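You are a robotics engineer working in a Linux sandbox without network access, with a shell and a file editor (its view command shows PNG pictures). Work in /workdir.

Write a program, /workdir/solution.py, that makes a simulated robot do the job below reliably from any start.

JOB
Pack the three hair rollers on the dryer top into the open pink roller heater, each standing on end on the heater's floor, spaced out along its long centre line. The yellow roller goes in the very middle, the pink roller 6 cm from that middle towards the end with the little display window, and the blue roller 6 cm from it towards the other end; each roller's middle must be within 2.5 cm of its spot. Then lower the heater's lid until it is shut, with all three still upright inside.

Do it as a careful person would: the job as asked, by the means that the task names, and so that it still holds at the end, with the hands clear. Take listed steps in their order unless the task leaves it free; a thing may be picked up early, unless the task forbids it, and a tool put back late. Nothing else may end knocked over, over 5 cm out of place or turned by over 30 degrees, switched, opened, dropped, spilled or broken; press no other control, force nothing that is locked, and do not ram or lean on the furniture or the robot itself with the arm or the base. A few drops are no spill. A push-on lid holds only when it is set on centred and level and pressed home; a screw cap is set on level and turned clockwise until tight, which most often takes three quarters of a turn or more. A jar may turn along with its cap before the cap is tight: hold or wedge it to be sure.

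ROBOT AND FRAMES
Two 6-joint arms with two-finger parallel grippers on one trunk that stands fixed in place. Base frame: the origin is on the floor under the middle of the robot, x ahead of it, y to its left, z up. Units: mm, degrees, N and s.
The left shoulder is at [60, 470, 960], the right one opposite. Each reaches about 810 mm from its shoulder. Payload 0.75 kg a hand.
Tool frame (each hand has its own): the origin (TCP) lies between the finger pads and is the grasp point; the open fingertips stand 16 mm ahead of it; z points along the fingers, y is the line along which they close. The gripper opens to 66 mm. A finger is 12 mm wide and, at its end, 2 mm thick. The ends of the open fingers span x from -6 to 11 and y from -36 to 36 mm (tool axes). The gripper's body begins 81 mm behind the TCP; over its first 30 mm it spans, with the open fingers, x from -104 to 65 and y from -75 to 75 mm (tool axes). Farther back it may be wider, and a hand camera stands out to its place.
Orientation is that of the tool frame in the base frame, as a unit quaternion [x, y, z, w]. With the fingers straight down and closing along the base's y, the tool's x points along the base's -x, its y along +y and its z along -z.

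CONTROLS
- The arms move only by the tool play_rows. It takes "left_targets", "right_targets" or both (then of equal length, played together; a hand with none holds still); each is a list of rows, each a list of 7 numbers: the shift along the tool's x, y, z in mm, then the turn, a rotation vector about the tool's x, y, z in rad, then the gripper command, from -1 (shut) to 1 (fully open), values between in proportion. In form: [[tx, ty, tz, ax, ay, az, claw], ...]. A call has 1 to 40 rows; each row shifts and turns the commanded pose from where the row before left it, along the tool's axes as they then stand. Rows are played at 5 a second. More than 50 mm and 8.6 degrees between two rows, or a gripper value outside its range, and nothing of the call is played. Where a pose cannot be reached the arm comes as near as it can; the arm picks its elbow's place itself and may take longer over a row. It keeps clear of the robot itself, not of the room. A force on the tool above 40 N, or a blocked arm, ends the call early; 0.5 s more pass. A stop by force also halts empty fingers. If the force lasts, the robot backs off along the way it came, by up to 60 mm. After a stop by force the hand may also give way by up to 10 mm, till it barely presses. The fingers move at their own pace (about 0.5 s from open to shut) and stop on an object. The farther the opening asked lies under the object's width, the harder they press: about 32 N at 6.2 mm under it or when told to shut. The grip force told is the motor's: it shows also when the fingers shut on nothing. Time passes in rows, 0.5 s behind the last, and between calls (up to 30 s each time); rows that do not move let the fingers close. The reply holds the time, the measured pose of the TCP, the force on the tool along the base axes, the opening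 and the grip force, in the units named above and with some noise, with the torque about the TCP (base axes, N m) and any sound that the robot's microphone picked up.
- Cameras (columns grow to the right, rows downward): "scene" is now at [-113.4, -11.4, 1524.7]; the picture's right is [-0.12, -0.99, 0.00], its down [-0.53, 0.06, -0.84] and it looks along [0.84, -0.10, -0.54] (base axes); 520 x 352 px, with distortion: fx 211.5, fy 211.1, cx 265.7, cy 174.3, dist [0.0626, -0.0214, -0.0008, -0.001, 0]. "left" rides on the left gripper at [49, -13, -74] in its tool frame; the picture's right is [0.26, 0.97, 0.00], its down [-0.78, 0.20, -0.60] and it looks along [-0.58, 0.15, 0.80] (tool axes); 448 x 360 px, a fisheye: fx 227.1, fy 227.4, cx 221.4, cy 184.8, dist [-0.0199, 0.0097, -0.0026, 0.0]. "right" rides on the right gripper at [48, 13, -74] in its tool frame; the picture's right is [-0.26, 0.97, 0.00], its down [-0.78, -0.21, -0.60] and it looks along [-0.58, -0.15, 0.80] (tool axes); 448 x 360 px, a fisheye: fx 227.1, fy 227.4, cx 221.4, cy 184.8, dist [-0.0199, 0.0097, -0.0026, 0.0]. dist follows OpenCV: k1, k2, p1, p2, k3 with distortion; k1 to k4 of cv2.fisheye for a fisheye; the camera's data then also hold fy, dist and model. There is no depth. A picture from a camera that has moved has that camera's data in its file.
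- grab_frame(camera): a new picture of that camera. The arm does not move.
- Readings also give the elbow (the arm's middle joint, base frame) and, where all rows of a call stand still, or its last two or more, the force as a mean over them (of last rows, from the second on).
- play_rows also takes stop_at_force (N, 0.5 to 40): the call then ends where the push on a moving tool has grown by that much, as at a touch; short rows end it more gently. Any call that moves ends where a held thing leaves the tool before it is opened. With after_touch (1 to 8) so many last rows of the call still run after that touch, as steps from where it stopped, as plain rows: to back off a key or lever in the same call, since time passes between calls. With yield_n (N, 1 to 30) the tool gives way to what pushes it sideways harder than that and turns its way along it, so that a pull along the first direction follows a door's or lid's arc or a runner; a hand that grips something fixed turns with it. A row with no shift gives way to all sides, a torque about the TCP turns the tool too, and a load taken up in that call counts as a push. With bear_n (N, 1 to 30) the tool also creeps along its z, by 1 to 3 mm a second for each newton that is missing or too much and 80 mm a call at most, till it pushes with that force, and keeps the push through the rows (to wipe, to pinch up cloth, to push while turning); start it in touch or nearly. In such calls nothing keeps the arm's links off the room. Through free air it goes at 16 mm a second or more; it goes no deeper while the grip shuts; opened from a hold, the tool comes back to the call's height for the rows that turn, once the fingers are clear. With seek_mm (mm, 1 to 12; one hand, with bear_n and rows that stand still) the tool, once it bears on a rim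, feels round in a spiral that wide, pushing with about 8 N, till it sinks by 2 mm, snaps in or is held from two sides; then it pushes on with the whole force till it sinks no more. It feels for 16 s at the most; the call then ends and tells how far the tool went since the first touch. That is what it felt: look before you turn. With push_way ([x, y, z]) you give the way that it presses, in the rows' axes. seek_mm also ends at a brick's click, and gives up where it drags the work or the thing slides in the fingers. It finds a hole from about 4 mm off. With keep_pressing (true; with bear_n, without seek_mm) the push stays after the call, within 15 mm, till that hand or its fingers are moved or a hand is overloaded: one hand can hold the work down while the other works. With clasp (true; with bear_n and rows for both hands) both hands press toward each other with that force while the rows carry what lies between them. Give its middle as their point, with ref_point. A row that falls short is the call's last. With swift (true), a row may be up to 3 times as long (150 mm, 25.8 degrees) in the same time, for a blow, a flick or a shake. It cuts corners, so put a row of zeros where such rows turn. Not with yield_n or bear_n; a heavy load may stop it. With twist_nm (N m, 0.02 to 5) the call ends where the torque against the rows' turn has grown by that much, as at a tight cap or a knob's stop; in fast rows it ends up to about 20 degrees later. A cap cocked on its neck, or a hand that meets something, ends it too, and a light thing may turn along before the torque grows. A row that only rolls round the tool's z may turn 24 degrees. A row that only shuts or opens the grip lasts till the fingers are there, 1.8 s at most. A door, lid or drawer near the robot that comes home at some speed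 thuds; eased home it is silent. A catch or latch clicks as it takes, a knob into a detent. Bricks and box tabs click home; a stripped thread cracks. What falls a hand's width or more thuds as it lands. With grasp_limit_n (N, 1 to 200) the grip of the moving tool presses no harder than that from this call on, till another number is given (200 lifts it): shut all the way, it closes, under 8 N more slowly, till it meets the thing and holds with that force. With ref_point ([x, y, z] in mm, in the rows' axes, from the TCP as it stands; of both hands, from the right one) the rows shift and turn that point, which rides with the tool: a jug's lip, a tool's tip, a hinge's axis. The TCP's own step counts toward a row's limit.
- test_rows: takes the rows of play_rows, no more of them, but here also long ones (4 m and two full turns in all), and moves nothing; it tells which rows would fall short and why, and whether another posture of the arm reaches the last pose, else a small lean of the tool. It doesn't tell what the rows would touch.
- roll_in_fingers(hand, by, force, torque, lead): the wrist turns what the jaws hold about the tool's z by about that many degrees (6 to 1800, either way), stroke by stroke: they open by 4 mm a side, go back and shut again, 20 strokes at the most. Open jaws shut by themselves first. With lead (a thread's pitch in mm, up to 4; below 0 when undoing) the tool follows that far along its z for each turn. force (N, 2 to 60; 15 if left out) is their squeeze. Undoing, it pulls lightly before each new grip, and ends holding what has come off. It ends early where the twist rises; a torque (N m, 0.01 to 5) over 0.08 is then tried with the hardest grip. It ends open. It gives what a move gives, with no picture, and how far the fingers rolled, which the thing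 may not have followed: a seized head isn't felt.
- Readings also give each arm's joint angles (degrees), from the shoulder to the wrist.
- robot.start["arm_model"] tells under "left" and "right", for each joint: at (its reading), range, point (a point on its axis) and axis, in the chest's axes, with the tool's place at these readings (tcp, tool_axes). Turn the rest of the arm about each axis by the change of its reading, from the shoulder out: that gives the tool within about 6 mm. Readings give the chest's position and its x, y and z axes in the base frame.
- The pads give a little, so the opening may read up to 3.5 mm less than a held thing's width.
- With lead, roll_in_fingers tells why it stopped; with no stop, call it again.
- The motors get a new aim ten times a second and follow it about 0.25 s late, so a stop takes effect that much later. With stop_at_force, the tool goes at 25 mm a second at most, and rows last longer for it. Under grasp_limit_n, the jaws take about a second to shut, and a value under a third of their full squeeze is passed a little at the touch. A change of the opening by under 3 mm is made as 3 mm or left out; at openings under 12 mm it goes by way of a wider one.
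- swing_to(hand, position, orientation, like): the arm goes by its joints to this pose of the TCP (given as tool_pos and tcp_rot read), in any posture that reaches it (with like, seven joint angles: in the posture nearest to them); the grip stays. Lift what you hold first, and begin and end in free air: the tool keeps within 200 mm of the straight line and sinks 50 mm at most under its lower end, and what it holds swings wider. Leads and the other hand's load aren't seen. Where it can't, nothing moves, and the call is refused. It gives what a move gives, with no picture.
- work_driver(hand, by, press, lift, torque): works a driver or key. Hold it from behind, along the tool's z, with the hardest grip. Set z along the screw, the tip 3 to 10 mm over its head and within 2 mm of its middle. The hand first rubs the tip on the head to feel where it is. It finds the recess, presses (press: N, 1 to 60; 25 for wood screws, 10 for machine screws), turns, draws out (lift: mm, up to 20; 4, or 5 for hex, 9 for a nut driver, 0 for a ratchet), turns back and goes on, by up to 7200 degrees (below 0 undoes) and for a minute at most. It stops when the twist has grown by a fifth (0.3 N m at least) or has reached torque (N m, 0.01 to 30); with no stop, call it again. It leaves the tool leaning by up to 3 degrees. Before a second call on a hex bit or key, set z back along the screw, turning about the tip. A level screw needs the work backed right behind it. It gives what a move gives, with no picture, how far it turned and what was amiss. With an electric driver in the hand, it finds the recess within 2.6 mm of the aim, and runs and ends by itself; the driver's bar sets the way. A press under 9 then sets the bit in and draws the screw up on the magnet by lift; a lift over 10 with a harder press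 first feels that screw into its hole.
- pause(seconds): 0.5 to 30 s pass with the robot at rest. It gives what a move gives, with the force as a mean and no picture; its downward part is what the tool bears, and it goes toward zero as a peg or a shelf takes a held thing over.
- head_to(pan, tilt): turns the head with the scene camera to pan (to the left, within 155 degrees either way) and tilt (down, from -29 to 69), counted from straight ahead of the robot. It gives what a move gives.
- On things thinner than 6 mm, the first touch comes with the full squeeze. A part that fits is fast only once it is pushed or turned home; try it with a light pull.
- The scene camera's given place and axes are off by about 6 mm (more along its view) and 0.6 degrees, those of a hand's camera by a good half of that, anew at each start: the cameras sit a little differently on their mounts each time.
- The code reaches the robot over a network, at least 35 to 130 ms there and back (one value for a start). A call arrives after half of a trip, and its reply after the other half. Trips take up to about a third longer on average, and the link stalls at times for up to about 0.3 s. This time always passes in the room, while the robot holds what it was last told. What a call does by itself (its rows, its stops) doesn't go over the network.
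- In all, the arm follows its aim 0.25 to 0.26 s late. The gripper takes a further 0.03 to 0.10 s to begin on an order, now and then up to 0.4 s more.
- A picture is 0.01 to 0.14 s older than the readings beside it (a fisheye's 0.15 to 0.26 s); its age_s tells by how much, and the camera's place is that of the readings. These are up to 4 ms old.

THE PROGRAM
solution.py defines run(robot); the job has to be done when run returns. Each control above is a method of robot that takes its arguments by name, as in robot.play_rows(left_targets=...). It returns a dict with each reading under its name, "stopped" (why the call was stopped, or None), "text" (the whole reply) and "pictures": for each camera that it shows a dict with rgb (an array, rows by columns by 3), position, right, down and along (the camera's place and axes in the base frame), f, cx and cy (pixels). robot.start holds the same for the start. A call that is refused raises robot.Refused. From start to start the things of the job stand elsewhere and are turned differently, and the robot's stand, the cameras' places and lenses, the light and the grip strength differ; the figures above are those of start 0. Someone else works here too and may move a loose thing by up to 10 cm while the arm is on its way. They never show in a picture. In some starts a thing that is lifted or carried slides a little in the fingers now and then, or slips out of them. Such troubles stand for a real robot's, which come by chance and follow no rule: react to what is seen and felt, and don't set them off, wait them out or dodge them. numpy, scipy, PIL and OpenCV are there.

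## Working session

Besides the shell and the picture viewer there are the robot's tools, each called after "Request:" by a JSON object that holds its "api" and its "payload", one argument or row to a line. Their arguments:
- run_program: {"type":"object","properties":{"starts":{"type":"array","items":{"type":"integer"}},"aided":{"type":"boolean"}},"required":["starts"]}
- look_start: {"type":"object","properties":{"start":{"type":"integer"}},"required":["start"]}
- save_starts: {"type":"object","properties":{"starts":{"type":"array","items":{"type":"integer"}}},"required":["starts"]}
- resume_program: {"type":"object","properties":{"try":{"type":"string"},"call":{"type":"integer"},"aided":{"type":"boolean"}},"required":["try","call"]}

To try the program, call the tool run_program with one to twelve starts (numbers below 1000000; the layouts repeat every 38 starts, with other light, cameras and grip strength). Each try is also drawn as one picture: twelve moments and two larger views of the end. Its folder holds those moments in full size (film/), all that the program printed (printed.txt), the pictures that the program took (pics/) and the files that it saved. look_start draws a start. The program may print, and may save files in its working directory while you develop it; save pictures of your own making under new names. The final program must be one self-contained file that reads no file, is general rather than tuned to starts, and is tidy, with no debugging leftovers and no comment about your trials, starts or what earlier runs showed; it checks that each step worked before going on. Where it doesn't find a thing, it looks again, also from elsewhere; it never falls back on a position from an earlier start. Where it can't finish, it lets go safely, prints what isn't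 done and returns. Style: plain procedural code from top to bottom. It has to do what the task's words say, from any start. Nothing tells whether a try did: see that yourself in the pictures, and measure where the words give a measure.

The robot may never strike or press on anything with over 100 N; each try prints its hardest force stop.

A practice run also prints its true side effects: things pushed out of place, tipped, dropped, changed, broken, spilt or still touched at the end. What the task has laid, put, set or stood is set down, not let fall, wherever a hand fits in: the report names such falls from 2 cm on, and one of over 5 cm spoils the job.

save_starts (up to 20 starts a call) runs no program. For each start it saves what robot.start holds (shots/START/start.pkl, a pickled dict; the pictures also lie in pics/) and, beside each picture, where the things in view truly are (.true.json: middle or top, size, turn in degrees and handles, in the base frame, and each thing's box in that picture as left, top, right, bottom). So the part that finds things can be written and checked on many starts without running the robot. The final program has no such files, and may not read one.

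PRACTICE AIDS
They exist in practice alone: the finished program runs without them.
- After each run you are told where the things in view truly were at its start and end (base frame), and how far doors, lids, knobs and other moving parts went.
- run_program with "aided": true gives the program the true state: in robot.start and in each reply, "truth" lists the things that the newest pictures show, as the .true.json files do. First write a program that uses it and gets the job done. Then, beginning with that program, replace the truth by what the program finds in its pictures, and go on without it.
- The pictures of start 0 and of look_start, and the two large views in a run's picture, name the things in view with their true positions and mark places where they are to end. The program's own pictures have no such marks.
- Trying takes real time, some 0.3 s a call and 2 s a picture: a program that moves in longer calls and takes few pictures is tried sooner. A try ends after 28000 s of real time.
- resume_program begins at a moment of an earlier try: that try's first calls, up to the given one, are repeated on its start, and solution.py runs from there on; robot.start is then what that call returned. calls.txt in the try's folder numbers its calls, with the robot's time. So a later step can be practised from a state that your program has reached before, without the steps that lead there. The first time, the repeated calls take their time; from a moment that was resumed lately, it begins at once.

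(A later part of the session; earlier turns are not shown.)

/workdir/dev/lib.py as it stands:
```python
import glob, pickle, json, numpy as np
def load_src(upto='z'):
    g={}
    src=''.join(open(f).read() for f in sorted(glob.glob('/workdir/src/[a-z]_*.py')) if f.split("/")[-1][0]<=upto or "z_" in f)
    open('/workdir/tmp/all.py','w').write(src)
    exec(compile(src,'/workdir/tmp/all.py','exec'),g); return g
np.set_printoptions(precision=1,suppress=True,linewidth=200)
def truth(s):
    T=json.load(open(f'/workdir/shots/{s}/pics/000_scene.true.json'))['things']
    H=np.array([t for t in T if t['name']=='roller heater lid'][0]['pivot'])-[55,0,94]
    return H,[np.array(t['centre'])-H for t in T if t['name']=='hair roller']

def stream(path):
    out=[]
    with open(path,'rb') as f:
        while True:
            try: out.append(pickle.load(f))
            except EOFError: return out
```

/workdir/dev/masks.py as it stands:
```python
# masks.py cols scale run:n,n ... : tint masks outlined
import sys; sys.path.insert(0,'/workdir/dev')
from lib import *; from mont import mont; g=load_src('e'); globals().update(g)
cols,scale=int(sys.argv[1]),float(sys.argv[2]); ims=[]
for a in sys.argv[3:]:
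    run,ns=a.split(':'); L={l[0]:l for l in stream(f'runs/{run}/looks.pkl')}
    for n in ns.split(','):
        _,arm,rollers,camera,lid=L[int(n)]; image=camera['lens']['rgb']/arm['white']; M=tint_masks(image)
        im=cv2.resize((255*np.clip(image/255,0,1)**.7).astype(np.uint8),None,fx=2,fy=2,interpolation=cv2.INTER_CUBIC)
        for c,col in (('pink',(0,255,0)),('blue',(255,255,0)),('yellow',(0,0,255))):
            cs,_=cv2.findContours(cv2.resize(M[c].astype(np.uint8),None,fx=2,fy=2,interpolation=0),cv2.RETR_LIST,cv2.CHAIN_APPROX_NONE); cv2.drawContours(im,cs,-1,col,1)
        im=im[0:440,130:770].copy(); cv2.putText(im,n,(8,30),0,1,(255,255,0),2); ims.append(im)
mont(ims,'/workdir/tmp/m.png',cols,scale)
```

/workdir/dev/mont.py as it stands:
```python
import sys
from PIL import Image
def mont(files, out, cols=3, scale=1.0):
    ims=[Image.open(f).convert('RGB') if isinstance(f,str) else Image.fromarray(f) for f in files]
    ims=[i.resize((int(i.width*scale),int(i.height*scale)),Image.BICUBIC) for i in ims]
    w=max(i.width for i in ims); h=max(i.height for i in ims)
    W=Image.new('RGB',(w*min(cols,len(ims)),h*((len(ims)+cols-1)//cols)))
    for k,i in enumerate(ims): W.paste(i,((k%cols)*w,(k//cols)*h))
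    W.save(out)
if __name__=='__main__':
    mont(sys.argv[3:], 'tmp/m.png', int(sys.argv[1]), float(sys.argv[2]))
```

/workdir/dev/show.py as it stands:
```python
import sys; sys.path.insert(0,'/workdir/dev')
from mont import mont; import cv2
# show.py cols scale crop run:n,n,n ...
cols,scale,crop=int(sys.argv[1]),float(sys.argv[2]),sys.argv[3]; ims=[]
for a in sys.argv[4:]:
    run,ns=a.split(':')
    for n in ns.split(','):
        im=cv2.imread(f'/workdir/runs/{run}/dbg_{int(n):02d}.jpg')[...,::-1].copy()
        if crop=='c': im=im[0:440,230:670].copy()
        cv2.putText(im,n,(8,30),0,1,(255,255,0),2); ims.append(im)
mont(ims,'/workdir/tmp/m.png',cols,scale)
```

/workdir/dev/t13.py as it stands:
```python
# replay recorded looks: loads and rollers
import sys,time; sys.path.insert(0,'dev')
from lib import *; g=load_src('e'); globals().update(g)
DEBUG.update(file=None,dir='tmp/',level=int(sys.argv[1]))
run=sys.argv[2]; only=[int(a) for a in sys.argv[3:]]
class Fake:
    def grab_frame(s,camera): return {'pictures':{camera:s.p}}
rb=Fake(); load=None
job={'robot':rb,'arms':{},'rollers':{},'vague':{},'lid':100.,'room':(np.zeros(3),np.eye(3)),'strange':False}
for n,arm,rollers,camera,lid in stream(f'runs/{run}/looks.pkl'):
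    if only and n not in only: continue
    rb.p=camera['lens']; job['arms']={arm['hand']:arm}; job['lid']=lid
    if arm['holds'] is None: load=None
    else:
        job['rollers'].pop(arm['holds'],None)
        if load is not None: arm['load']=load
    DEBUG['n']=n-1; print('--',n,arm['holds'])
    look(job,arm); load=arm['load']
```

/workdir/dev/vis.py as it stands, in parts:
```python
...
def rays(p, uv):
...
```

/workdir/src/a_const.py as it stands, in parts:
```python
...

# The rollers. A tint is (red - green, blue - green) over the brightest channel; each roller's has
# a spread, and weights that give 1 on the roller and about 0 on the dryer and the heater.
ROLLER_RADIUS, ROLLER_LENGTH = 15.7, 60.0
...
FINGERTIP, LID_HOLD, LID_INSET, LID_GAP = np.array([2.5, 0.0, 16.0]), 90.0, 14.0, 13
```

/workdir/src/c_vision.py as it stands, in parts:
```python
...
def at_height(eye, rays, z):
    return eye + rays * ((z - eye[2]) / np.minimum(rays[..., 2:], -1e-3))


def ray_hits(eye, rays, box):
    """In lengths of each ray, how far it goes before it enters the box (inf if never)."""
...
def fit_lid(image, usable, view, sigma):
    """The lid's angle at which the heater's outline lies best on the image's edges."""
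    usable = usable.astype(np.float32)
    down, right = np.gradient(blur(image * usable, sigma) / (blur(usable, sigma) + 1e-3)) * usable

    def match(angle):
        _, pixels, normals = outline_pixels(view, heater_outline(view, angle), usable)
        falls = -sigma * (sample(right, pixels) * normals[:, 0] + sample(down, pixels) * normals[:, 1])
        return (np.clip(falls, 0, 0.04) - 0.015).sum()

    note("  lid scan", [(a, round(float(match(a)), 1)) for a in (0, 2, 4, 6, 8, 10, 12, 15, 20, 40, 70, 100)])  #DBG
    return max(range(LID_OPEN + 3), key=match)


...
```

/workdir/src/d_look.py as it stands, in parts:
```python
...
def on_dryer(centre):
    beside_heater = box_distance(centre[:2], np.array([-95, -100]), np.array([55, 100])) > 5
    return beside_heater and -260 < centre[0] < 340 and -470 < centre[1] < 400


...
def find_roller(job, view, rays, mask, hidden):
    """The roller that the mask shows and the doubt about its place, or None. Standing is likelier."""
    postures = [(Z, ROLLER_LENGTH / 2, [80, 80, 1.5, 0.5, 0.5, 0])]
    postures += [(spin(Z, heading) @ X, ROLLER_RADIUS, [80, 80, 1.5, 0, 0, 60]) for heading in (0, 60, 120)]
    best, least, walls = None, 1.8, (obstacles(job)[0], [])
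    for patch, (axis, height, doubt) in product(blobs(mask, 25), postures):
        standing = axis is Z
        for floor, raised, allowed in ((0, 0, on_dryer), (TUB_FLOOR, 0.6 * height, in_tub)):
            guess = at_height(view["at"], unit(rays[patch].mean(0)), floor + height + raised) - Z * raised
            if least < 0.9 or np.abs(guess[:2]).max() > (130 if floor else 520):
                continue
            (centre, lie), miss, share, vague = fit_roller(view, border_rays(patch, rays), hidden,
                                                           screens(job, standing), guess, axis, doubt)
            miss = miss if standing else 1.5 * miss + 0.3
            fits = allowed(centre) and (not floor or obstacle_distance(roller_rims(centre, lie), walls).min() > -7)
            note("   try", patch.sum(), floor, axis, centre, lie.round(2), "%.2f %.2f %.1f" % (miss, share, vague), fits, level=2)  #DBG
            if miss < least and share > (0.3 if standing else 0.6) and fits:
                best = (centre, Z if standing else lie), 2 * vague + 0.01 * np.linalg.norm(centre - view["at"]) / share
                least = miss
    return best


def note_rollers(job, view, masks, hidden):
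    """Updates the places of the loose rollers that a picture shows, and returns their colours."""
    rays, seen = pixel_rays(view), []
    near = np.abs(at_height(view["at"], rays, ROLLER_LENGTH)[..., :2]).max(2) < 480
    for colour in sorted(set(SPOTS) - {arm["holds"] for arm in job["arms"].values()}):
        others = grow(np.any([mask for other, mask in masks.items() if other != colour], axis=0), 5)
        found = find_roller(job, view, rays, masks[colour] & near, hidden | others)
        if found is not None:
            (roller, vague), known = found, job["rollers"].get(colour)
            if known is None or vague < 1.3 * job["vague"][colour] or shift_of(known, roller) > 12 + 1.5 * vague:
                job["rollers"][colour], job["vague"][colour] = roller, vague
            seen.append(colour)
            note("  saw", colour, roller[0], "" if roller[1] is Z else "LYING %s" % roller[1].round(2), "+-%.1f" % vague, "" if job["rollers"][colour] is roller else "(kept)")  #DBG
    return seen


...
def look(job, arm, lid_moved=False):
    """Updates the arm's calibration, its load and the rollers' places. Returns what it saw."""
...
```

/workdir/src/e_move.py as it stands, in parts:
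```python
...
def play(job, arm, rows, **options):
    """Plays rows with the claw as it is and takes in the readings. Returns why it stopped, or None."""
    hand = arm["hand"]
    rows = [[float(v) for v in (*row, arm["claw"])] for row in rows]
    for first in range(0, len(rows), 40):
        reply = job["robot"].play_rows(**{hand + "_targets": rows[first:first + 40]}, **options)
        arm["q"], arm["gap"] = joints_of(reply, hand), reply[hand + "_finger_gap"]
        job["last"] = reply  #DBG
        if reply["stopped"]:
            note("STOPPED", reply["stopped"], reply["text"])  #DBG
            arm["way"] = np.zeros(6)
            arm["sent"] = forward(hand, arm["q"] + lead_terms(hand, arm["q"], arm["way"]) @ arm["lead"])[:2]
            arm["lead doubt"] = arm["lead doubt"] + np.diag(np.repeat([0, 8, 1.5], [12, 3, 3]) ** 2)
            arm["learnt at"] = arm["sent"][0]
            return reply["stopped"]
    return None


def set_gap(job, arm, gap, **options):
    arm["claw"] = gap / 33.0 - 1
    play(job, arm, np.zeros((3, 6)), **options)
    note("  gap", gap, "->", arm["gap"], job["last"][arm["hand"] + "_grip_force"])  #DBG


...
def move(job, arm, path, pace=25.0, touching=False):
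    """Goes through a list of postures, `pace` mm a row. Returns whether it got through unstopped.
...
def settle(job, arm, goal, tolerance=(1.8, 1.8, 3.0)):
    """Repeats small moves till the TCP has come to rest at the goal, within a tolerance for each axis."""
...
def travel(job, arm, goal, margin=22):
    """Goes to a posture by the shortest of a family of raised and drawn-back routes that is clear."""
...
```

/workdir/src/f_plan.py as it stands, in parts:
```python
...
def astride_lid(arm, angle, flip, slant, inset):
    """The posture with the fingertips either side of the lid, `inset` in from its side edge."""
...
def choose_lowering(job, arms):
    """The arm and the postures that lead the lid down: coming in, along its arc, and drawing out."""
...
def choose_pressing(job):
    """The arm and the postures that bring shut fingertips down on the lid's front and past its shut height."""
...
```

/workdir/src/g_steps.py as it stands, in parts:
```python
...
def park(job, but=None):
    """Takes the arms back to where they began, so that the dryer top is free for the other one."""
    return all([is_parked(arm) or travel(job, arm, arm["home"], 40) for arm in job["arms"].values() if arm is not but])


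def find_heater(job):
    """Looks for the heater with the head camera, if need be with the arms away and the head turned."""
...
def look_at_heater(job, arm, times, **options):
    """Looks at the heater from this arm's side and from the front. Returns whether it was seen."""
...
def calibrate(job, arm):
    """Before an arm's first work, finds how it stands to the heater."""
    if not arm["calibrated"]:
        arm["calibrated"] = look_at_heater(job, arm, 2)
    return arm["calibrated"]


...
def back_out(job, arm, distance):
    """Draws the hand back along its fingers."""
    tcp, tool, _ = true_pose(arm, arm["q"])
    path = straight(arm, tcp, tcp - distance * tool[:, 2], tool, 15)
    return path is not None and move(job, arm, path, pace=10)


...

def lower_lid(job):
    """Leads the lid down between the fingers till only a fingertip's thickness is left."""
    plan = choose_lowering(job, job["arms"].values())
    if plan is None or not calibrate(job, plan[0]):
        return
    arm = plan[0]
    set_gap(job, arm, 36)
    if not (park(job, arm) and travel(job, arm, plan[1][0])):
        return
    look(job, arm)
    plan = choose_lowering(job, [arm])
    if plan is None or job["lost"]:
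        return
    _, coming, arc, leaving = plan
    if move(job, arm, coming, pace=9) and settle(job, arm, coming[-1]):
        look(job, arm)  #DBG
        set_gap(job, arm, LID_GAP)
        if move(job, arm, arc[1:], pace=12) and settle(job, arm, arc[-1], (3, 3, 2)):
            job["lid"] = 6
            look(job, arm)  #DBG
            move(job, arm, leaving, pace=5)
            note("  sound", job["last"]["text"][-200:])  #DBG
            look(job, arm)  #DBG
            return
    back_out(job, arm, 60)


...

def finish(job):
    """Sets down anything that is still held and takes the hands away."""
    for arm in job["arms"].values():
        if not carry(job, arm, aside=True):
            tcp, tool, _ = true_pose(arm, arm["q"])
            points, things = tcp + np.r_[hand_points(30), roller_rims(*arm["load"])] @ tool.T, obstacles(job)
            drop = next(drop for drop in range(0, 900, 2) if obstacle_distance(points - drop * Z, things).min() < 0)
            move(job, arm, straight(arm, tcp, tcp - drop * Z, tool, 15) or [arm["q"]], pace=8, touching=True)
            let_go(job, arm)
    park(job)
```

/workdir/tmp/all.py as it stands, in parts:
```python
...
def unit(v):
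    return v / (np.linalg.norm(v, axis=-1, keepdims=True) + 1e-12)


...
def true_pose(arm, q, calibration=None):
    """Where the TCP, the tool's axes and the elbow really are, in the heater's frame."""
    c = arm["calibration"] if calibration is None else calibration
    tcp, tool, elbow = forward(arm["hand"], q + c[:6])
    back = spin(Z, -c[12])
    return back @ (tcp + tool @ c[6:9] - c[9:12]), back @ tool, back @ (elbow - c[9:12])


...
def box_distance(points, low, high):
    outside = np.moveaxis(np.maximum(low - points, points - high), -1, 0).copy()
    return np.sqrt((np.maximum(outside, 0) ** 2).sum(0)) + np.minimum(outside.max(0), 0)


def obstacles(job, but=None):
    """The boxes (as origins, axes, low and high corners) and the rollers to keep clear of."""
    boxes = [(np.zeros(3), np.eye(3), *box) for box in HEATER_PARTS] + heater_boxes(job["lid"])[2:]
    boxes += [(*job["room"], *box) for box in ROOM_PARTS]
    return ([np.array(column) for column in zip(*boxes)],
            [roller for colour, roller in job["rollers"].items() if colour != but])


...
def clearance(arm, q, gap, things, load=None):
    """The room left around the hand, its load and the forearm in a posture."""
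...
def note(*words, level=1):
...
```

View /workdir/tmp/m.png

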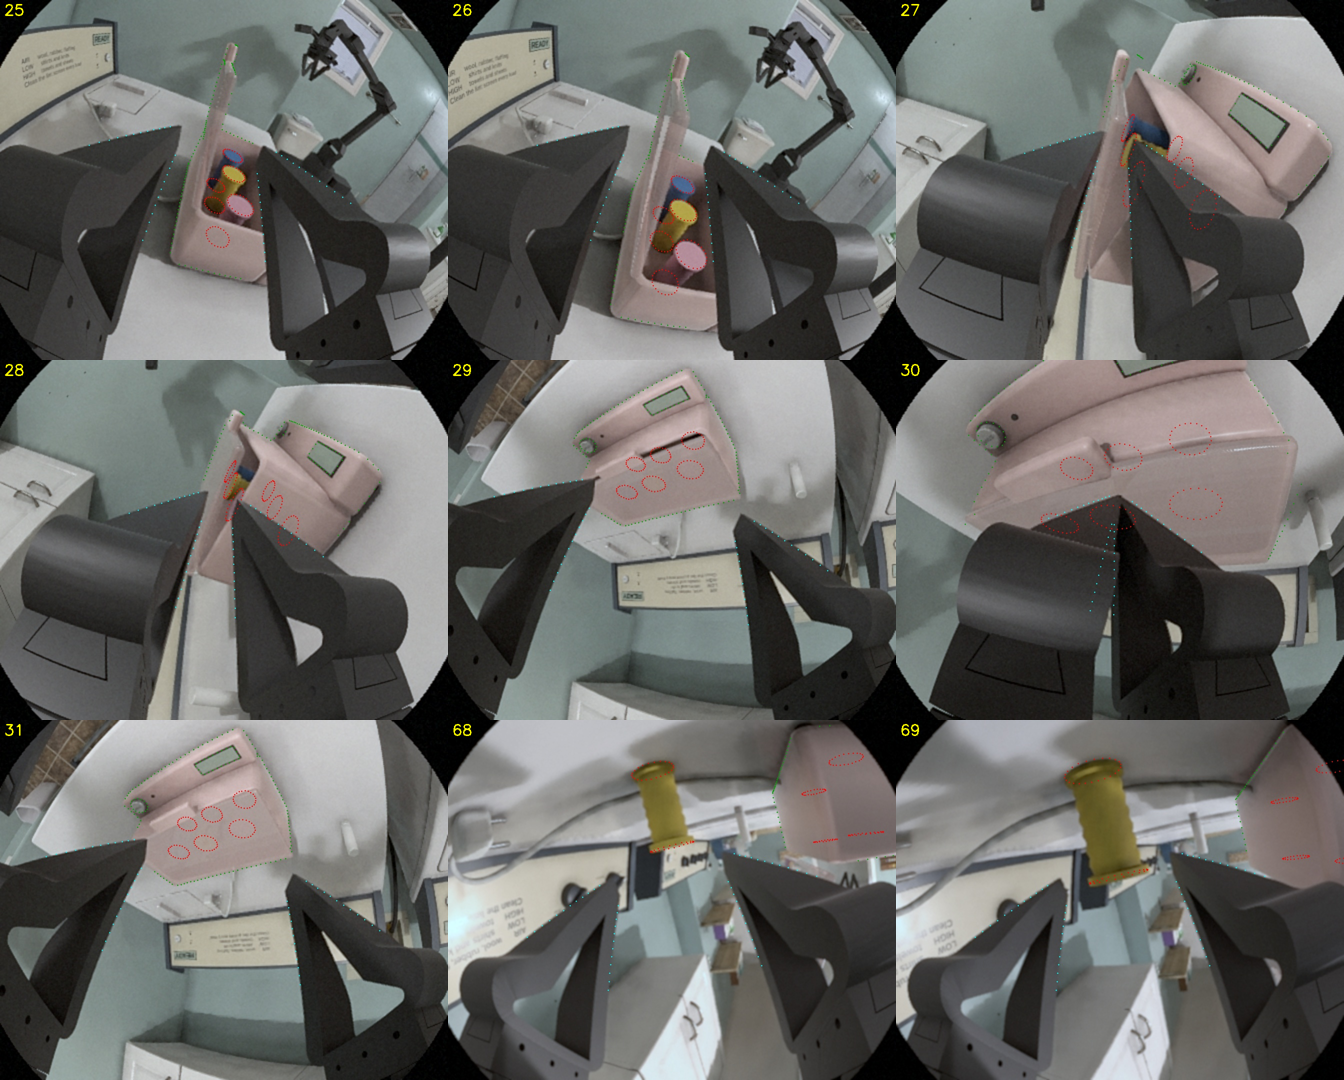

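```bash
cd /workdir && python3 - <<'E'
def sub(path, old, new):
    s=open(path).read(); assert s.count(old)==1,(path,old[:60],s.count(old)); open(path,'w').write(s.replace(old,new))
d='src/d_look.py'
sub(d,'''    near = np.abs(at_height(view["at"], rays, ROLLER_LENGTH)[..., :2]).max(2) < 480
''','''    near = np.isfinite(ray_hits(view["at"], rays, (*job["room"], *np.array(WORKSPACE))))
''')
sub(d,'''            guess = at_height(view["at"], unit(rays[patch].mean(0)), floor + height + raised) - Z * raised
''','''            way = at_height(view["at"], unit(rays[patch].mean(0)), floor + height + raised) - view["at"]
            farthest = view["lens"]["f"] * np.sqrt(2 * ROLLER_RADIUS * ROLLER_LENGTH / patch.sum()) * 1.1
            guess = np.r_[(view["at"] + way * min(1, farthest / np.linalg.norm(way)))[:2], floor + height]
''')
sub(d,'''    return beside_heater and -260 < centre[0] < 340 and -470 < centre[1] < 400
''','''    return beside_heater and box_distance(centre, *np.array(WORKSPACE)) < 0
''')
sub('src/a_const.py','''
# The rollers. A tint''','''WORKSPACE = ((-260, -470, 0), (340, 400, 90))

# The rollers. A tint''')
g='src/g_steps.py'
s=open(g).read(); i=s.index("def lower_lid"); j=s.index("def finish")
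s=s[:i]+'''def look_at_lid(job):
    """Measures the lid's angle from the side. Returns whether that worked."""
    arm = min(job["arms"].values(), key=is_parked)
    set_gap(job, arm, 50)
    goals = [astride_lid(arm, 14, flip, slant, -45) for flip, slant in product((1, -1), (0, 15, 30))]
    goals = [q for q in goals if q is not None and clearance(arm, q, arm["gap"], obstacles(job)) > 15]
    if goals and travel(job, arm, min(goals, key=lambda q: np.abs(q - arm["q"]).sum())):
        if "heater" in look(job, arm, lid_moved=True):
            return True
    return look_at_heater(job, arm, 1, lid_moved=True)


def lower_lid(job):
    """Leads the lid down between the fingers till little more than a fingertip's thickness is left."""
    plan = choose_lowering(job, job["arms"].values())
    if plan is None or not calibrate(job, plan[0]):
        return
    arm = plan[0]
    set_gap(job, arm, 36)
    if not (park(job, arm) and travel(job, arm, plan[1][0])):
        return
    look(job, arm)
    plan = choose_lowering(job, [arm])
    if plan is None or job["lost"]:
        return
    _, coming, arc, leaving = plan
    if move(job, arm, coming, pace=9) and settle(job, arm, coming[-1]):
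        set_gap(job, arm, LID_GAP)
        if move(job, arm, arc[1:], pace=12) and settle(job, arm, arc[-1], (3, 3, 2)) and move(job, arm, leaving, pace=5):
            job["lid"] = 10
            return
    back_out(job, arm, 60)


def press_lid(job):
    """Eases the lid's front home with shut fingertips. Returns whether they got to its shut height."""
    plan = choose_pressing(job)
    if plan is None or not calibrate(job, plan[0]):
        return False
    arm, path = plan
    set_gap(job, arm, 0)
    if not (park(job, arm) and travel(job, arm, path[0]) and move(job, arm, path[1:3], pace=6)):
        return False
    move(job, arm, path[3:], pace=0.8, touching=True)
    short = true_pose(arm, arm["q"])[0][2] - true_pose(arm, path[3])[0][2]
    note("  pressed, short by %.1f" % short)  #DBG
    move(job, arm, path[2::-1], pace=10)
    return short < 4


def shut_lid(job):
    """Lowers the lid, presses it home and looks at it after each. Returns whether it is shut."""
    for _ in range(6):
        if job["lost"] and not find_heater(job):
            return False
        home = press_lid(job) if job["lid"] < 20 else lower_lid(job)
        if look_at_lid(job) and home and job["lid"] <= 3:
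            return True
    return False


'''+s[j:]
open(g,'w').write(s)
sub('src/e_move.py','''        job["last"] = reply  #DBG
''','''        job["last"] = reply  #DBG
        "heard" in reply["text"] and note("HEARD", reply["text"].split("heard")[1][:60])  #DBG
''')
sub('src/c_vision.py','[(a, round(float(match(a)), 1)) for a in (0, 2, 4, 6, 8, 10, 12, 15, 20, 40, 70, 100)]','*["%d:%.2f" % (a, match(a)) for a in (0, 2, 4, 6, 8, 10, 12, 15, 20, 40, 70, 100)]')
E
cat > dev/brief.sh <<'E'
#!/bin/bash
# compact story of a run
awk '/^  move/{if(match($0,/err \[[^]]*\]/)) e=substr($0,RSTART+4,RLENGTH-4); t=$5; next}
/^  look/{l=($3=="JOLT")?"J"$4:$3; next}
/^  saw/{s=s" "substr($2,1,1); if($0~/LYING/)s=s"!L"; next}
/^  load/{ld=" ld"$(NF-2); next}
/LOAD CH/{ld=ld"*"; next}
/\(dbg/{gsub(/\)/,"",$2); printf "{%s %s%s%s} ",$2,l,s,ld; s="";ld=""; next}
/^  (travel|mount|expected|lid scan)/{next}
/^  gap/{if($2==0||$2==39){printf "<g%s:%s e%s> ",$2,$4,e}; next}
{printf "\n%s t%s: ",substr($0,1,110),t; s=""}' runs/$1/log.txt | sed 's/  */ /g; s/\[ /[/g; s/array//g'; echo
E
python3 dev/build.py; bash dev/brief.sh 011_start14; python3 dev/t13.py 1 011_start1 68 69
```

```text
1426 lines

scene [489.3 -12.2 911.2 1.5] 171 175 t: 
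plan pink fits l30:4 l35:4 grasps l30:16 l35:16 t: {1 132/148 p} {2 152/154 b p} 
plan pink fits l25:3 l30:5 l35:4 grasps l25:16 l30:16 l35:16 t10.0: 
PICK pink left 30 [0.4 -0.3 -0.9] 50 [-91.9 161.9 31.4] t10.0: {3 83/85 p} {4 87/89 p} <g0:30.8 e[-0.2 -0.5 -0.3]> {5 80/82 ld0.51} 
setting 5.5 (([0., 52., 16.]), 10, 0) t27.3: {6 73/73 ld1.09} {7 33/33 ld0.44} <g39:38.8 e[0.7 0.7 1.6]> {8 105/105 p} 
plan blue fits r25:6 r30:5 r35:4 grasps r25:16 r30:16 r35:16 t47.3: {9 149/157 b y} {10 155/156 b} 
plan blue fits r25:6 r30:5 r35:4 grasps r25:16 r30:16 r35:16 t63.0: 
PICK blue right 25 [0.3 0.3 -0.9] 50 [-57.9 -147.3 29.3] t63.0: {11 108/113 b y} {12 96/105 b y} <g0:29.6 e[-0.6 0.6 0.8]> {13 98/108 ld0.80} 
setting 5.8 (([0., -52., 16.]), -10, 0) t79.0: {14 90/91 p ld1.60} {15 49/50 p ld1.22*} <g39:39.6 e[0.6 -0.3 6. ]> {16 111/111 b p} 
plan yellow fits l30:3 l40:2 r25:3 r30:3 r35:3 r40:3 grasps r30:6 r35:6 r40:8 t106.5: 
PICK yellow right 40 [0.2 0.6 -0.8] 50 [96.8 -121.7 29.4] t106.5: {17 41/55 y} {18 22/23 y} <g0:29.6 e[0.2 -1.6 -0.5]> {19 25/27 ld0.57} 
setting 2.9 (([0., -4., 16.]), 0, 0) t125.4: {20 92/93 b ld1.47} {21 38/39 p ld2.15*} <g39:39.6 e[1.4 -0.5 4.1]> {22 95/98 b p y} {23 128/137 b y} {24 132/132 b p y} {25 93/115 b} {26 69/98 b} {27 76/106} 
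 sound 1262.9] t202.7: 
left joints allow a turn about the tool's z of: [140.0, -200.0] t202.7: 
chest position: [0.1, -0.0, 960.1] t202.7: 
chest axes: [[1.0, 0.0, 0.0], [0.0, 1.0, 0.0], [0.0, 0.0, 1.0]] t202.7: 
head pan, tilt: [13.4, 38.9] t202.7: {28 91/100} 
 LID 5 t210.2: {29 121/145} <g0:0.0 e[-0.6 0.2 -2.1]> 
 pressed, short by 0.7 t joints allow a turn about the tool's z of: [180.0, -160.0] t222.2: 
chest position: [0.1, -0.0, 960.1] t222.2: 
chest axes: [[1.0, 0.0, 0.0], [0.0, 1.0, 0.0], [0.0, 0.0, 1.0]] t222.2: 
head pan, tilt: [13.4, 38.9] t222.2: 
heard: thud t222.2: {30 47/75} 
 LID 1 t230.3: {31 128/145} 
-- 68 None
  look right  7/44 shift [ 0.4 -0.   0.2] cal [  -0.3   -0.2    0.1   -0.7    0.9    1.6   -0.4   -0.3   -0.5  540.4 -116.5  916.3   -0.7]Traceback (most recent call last):
  File "/workdir/dev/t13.py", line 18, in <module>
    look(job,arm); load=arm['load']
    ~~~~^^^^^^^^^
  File "/workdir/tmp/all.py", line 725, in look
    if job["lid"] > 60 and not job["lost"]:
                               ~~~^^^^^^^^
KeyError: 'lost'
```

```bash
cd /workdir && sed -i "s/'strange':False/'lost':False/" dev/t13.py && python3 dev/t13.py 1 011_start1 68 69 | grep saw; awk '/dbg 13\)/,/dbg 16\)/' runs/011_start14/log.txt | sed 's/ cal .*//; s/ gap [0-9.]* F/ F/' | cut -c1-170; awk '/dbg 20\)/,/dbg 22\)/' runs/011_start14/log.txt | sed 's/ cal .*//; s/ gap [0-9.]* F/ F/' | cut -c1-170;  bash dev/brief.sh 011_start1 | head -24 | cut -c1-330
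```

```text
  saw yellow [154.1 -75.5  29.8]  +-3.0 
  saw yellow [154.  -76.1  30.9]  +-1.9 
  (dbg 13)
setting 5.8 (array([  0., -52.,  16.]), -10, 0)
  travel 1 vias, enough 22
  move right 20 t 84.8 at [-15.5 -48.  162.3] err [-0.4  1.3 -0.2] dq [0.07, 0.63, -1.19, 0.13, 0.64, -0.48] F [-18.9, -23.3, -12.9]
  look right  90/91 shift [-0.4  0.6  0.3]
  load z 134 moved [-1.2  0.   2.6] tilt 0.9 miss 4.92 share 0.62
  load z 134 moved [-14.1   4.5   9.5] tilt 19.8 miss 1.60 share 0.56
  saw pink [-0.9 49.7 52.3]  +-6.2 
  (dbg 14)
  move right 13 t 89.2 at [ -0.8 -51.4  92.4] err [-1.2  0.6 -4.1] dq [0.1, -0.01, 0.74, 0.1, -0.3, 0.19] F [-18.9, -21.2, -8.1]
  move right 2 t 90.5 at [  2.4 -53.   95.9] err [ 2.  -0.9 -0.6] dq [-0.2, 0.07, 0.01, 0.0, -0.25, 0.06] F [1.0, 2.5, -6.2]
  move right 2 t 91.9 at [  1.6 -52.4  95.4] err [ 1.1 -0.3 -1.1] dq [-0.09, 0.09, 0.06, -0.01, -0.19, 0.05] F [6.2, 6.0, -5.4]
  look right  49/50 shift [ 0.1 -0.1 -0.4]
  load z 66 moved [-4.4  1.3  4. ] tilt 1.3 miss 1.22 share 0.16
  LOAD CHANGED
  saw pink [-2.5 48.2 50.8]  +-4.7 
  (dbg 15)
  move right 6 t 95.1 at [  4.7 -54.1  77.6] err [-0.2 -0.7  0.1] dq [-0.03, 0.08, -0.21, 0.01, 0.33, 0.18] F [24.0, 28.4, 7.3]
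  move right 6 t 97.3 at [  5.1 -54.2  74.3] err [ 0.2 -0.8  5.8] dq [-0.03, -0.77, 0.44, -0.12, -0.31, -0.03] F [21.4, 25.5, 9.5]
  move right 3 t 98.8 at [  5.4 -53.7  74.5] err [ 0.6 -0.3  6. ] dq [-0.03, -0.67, 0.24, -0.12, -0.31, 0.07] F [-15.5, -17.0, -2.1]
  move right 3 t 100.4 at [  5.4 -53.7  74.5] err [ 0.6 -0.3  6. ] dq [-0.03, -0.67, 0.24, -0.12, -0.31, -0.13] F [-11.6, -12.6, 0.5]
  gap 39 -> 39.6 0.0
  move right 19 t 106.5 at [-36.1 -46.1 160.1] err [ 0.7  0.5 -2.2] dq [-0.05, 0.19, 0.05, 0.06, -0.16, 0.23] F [0.4, -2.3, -9.4]
  look right  111/111 shift [ 0.   0.1 -0. ]
  saw blue [  6.  -53.6  45.9]  +-7.5 
  saw pink [-0.9 50.2 51.2]  +-6.9 (kept)
  (dbg 16)
  (dbg 20)
  move right 13 t 138.7 at [-2.  -3.8 99.1] err [0.  0.2 3.9] dq [0.03, 0.14, -0.97, 0.06, 0.64, -0.32] F [8.6, 15.4, 1.4]
  look right  38/39 shift [-0.4  0.1 -0.2]
  load z 72 moved [-6.4  0.7  0.6] tilt 1.3 miss 2.15 share 0.09
  LOAD CHANGED
  saw pink [-4.3 49.7 49.7]  +-4.3 
  (dbg 21)
  move right 5 t 141.4 at [ 5.1 -4.3 88.1] err [0.7 0.5 8.5] dq [-0.04, -0.68, -0.11, -0.03, -0.32, -0.19] F [14.1, 20.3, 5.7]
  move right 3 t 142.9 at [ 3.9 -5.3 78.4] err [-0.5 -0.6 -1.2] dq [-0.01, -0.27, 0.68, 0.01, -0.33, 0.28] F [-3.0, -4.4, 2.3]
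  move right 4 t 144.7 at [ 5.1 -4.5 74.1] err [0.7 0.2 3.5] dq [-0.04, -0.26, -0.05, -0.06, -0.21, -0.48] F [8.4, 13.6, 11.9]
  move right 3 t 146.2 at [ 5.8 -4.7 74.3] err [1.5 0.  3.7] dq [-0.04, -0.46, 0.45, -0.46, -0.71, -0.08] F [10.9, 17.7, 13.0]
  move right 3 t 147.8 at [ 5.8 -5.3 74.7] err [ 1.4 -0.5  4.1] dq [-0.04, -0.36, 0.15, -0.46, -0.31, 0.32] F [-15.6, -24.7, -4.9]
  gap 39 -> 39.6 0.1
  move right 17 t 153.5 at [-59.3  -4.4 141.8] err [-0.1  0.4 -5.5] dq [-0.03, 0.19, 0.57, 0.16, -0.32, 0.27] F [0.9, -0.7, -9.4]
  look right  95/98 shift [ 0.2 -0.4  0.7]
  saw blue [  5.7 -53.7  46.2]  +-8.7 
  saw pink [-1.1 52.1 49.2]  +-9.5 (kept)
  saw yellow [ 7.6 -5.3 46.5]  +-8.9 
  (dbg 22)

scene [546.5 -120.5 920.2 0.3] 196 197 t: 
scene [546.6 -120.6 920. 0.3] 196 197 t: {1 123/153 b p p y} {2 166/169 b p} 
plan pink fits r25:5 r30:6 r35:4 grasps r30:16 r35:16 t8.7: 
PICK pink right 30 [0.3 0.4 -0.9] 50 [-118.3 194.2 33.3] t8.7: {3 70/71 p} {4 17/43 p} 
plan pink fits r25:5 r30:6 r35:4 grasps r25:16 r30:16 r35:16 t17.1: 
PICK pink right 30 [0.3 0.4 -0.9] 50 [-151.6 154. 32.8] t17.1: {5 60/61 p} {6 46/47 p} <g0:30.3 e[-0.5 0. -0.8]> {7 48/56 ld1.57} 
setting 5.5 (([5., 52., 16.]), 10, 0) t33.0: {8 60/60 ld0.86} {9 22/23 ld1.45*} <g39:39.3 e[1.1 0.8 3.3]> {10 93/96 p} 
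plan blue fits r20:4 r25:6 r30:5 r35:4 grasps r20:16 r25:16 r30:16 r35:16 t51.6: 
PICK blue right 25 [0.4 0.1 -0.9] 50 [-108.6 -199.4 28. ] t51.6: {11 74/81 b y} {12 58/62 b y} <g0:29.4 e[1. -0.5 1.9]> {13 72/85 ld1.62*} 
setting 5.0 (([0., -52., 16.]), -10, 0) t68.6: {14 78/83 p ld1.55} {15 31/37 p ld0.96} <g39:39.6 e[0.2 0.4 3.4]> {16 106/109 b p} 
plan yellow fits r20:4 r25:5 r30:6 r35:6 r40:5 grasps r55:3 r60:8 r65:12 r70:9 r75:1 t88.1: 
PICK yellow right 65 [0.3 0.8 -0.4] 50 [165.4 -73.2 25.3] t88.1: {17 7/38 y} 
plan yellow fits r20:4 r25:5 r30:6 r35:6 r40:5 grasps r55:-1 r60:7 r65:14 r70:13 r75:5 t100.5: 
PICK yellow right 65 [0.3 0.9 -0.4] 50 [151.8 -77.2 29.5] t100.5: {18 10/54 y} {19 6/34} 
scene [545.7 -120.7 920.7 0. ] 186 187 t109.1: {20 42/45 b p b p y} 
plan yellow fits r20:4 r25:5 r30:6 r35:6 r40:5 grasps r55:1 r60:6 r65:13 r70:12 r75:4 t115.0: 
PICK yellow right 65 [0.2 0.9 -0.4] 50 [154. -75.5 28.4] t115.0: {21 9/44 y} {22 5/34} 
scene [546.9 -120.7 919.9 0. ] 186 187 t126.2: {23 42/45 b p p y} 
plan yellow fits r20:4 r25:5 r30:6 r35:6 r40:5 grasps r55:1 r60:5 r65:13 r70:12 r75:4 t132.2: 
PICK yellow right 65 [0.2 0.9 -0.4] 50 [153.7 -74.9 28.2] t132.2: {24 8/41 y} {25 6/34} 
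scene [546.9 -120.7 920. 0.1] 186 187 t143.6: {26 45/47 b p b p y} 
plan yellow fits r20:4 r25:5 r30:6 r35:6 r40:5 grasps r55:0 r60:6 r65:13 r70:12 r75:5 t149.6: 
PICK yellow right 65 [0.2 0.9 -0.4] 50 [153.7 -75.5 29. ] t149.6: {27 5/42 y} {28 7/35} 
```

```bash
cd /workdir && python3 dev/masks.py 3 0.7 011_start14:13,14,15,20,21 011_start1:13 && python3 dev/show.py 3 0.7 c 011_start14:14,20 011_start1:13 && cp tmp/m.png tmp/m2.png && python3 dev/masks.py 3 0.7 011_start14:13,14,15,20,21 011_start1:13 && python3 -c "
import cv2,numpy as np
a,b=cv2.imread('tmp/m.png'),cv2.imread('tmp/m2.png'); c=np.zeros((b.shape[0],a.shape[1],3),np.uint8); c[:,:b.shape[1]]=b; cv2.imwrite('tmp/m.png',np.r_[a,c])"
```

```text
(no output)
```

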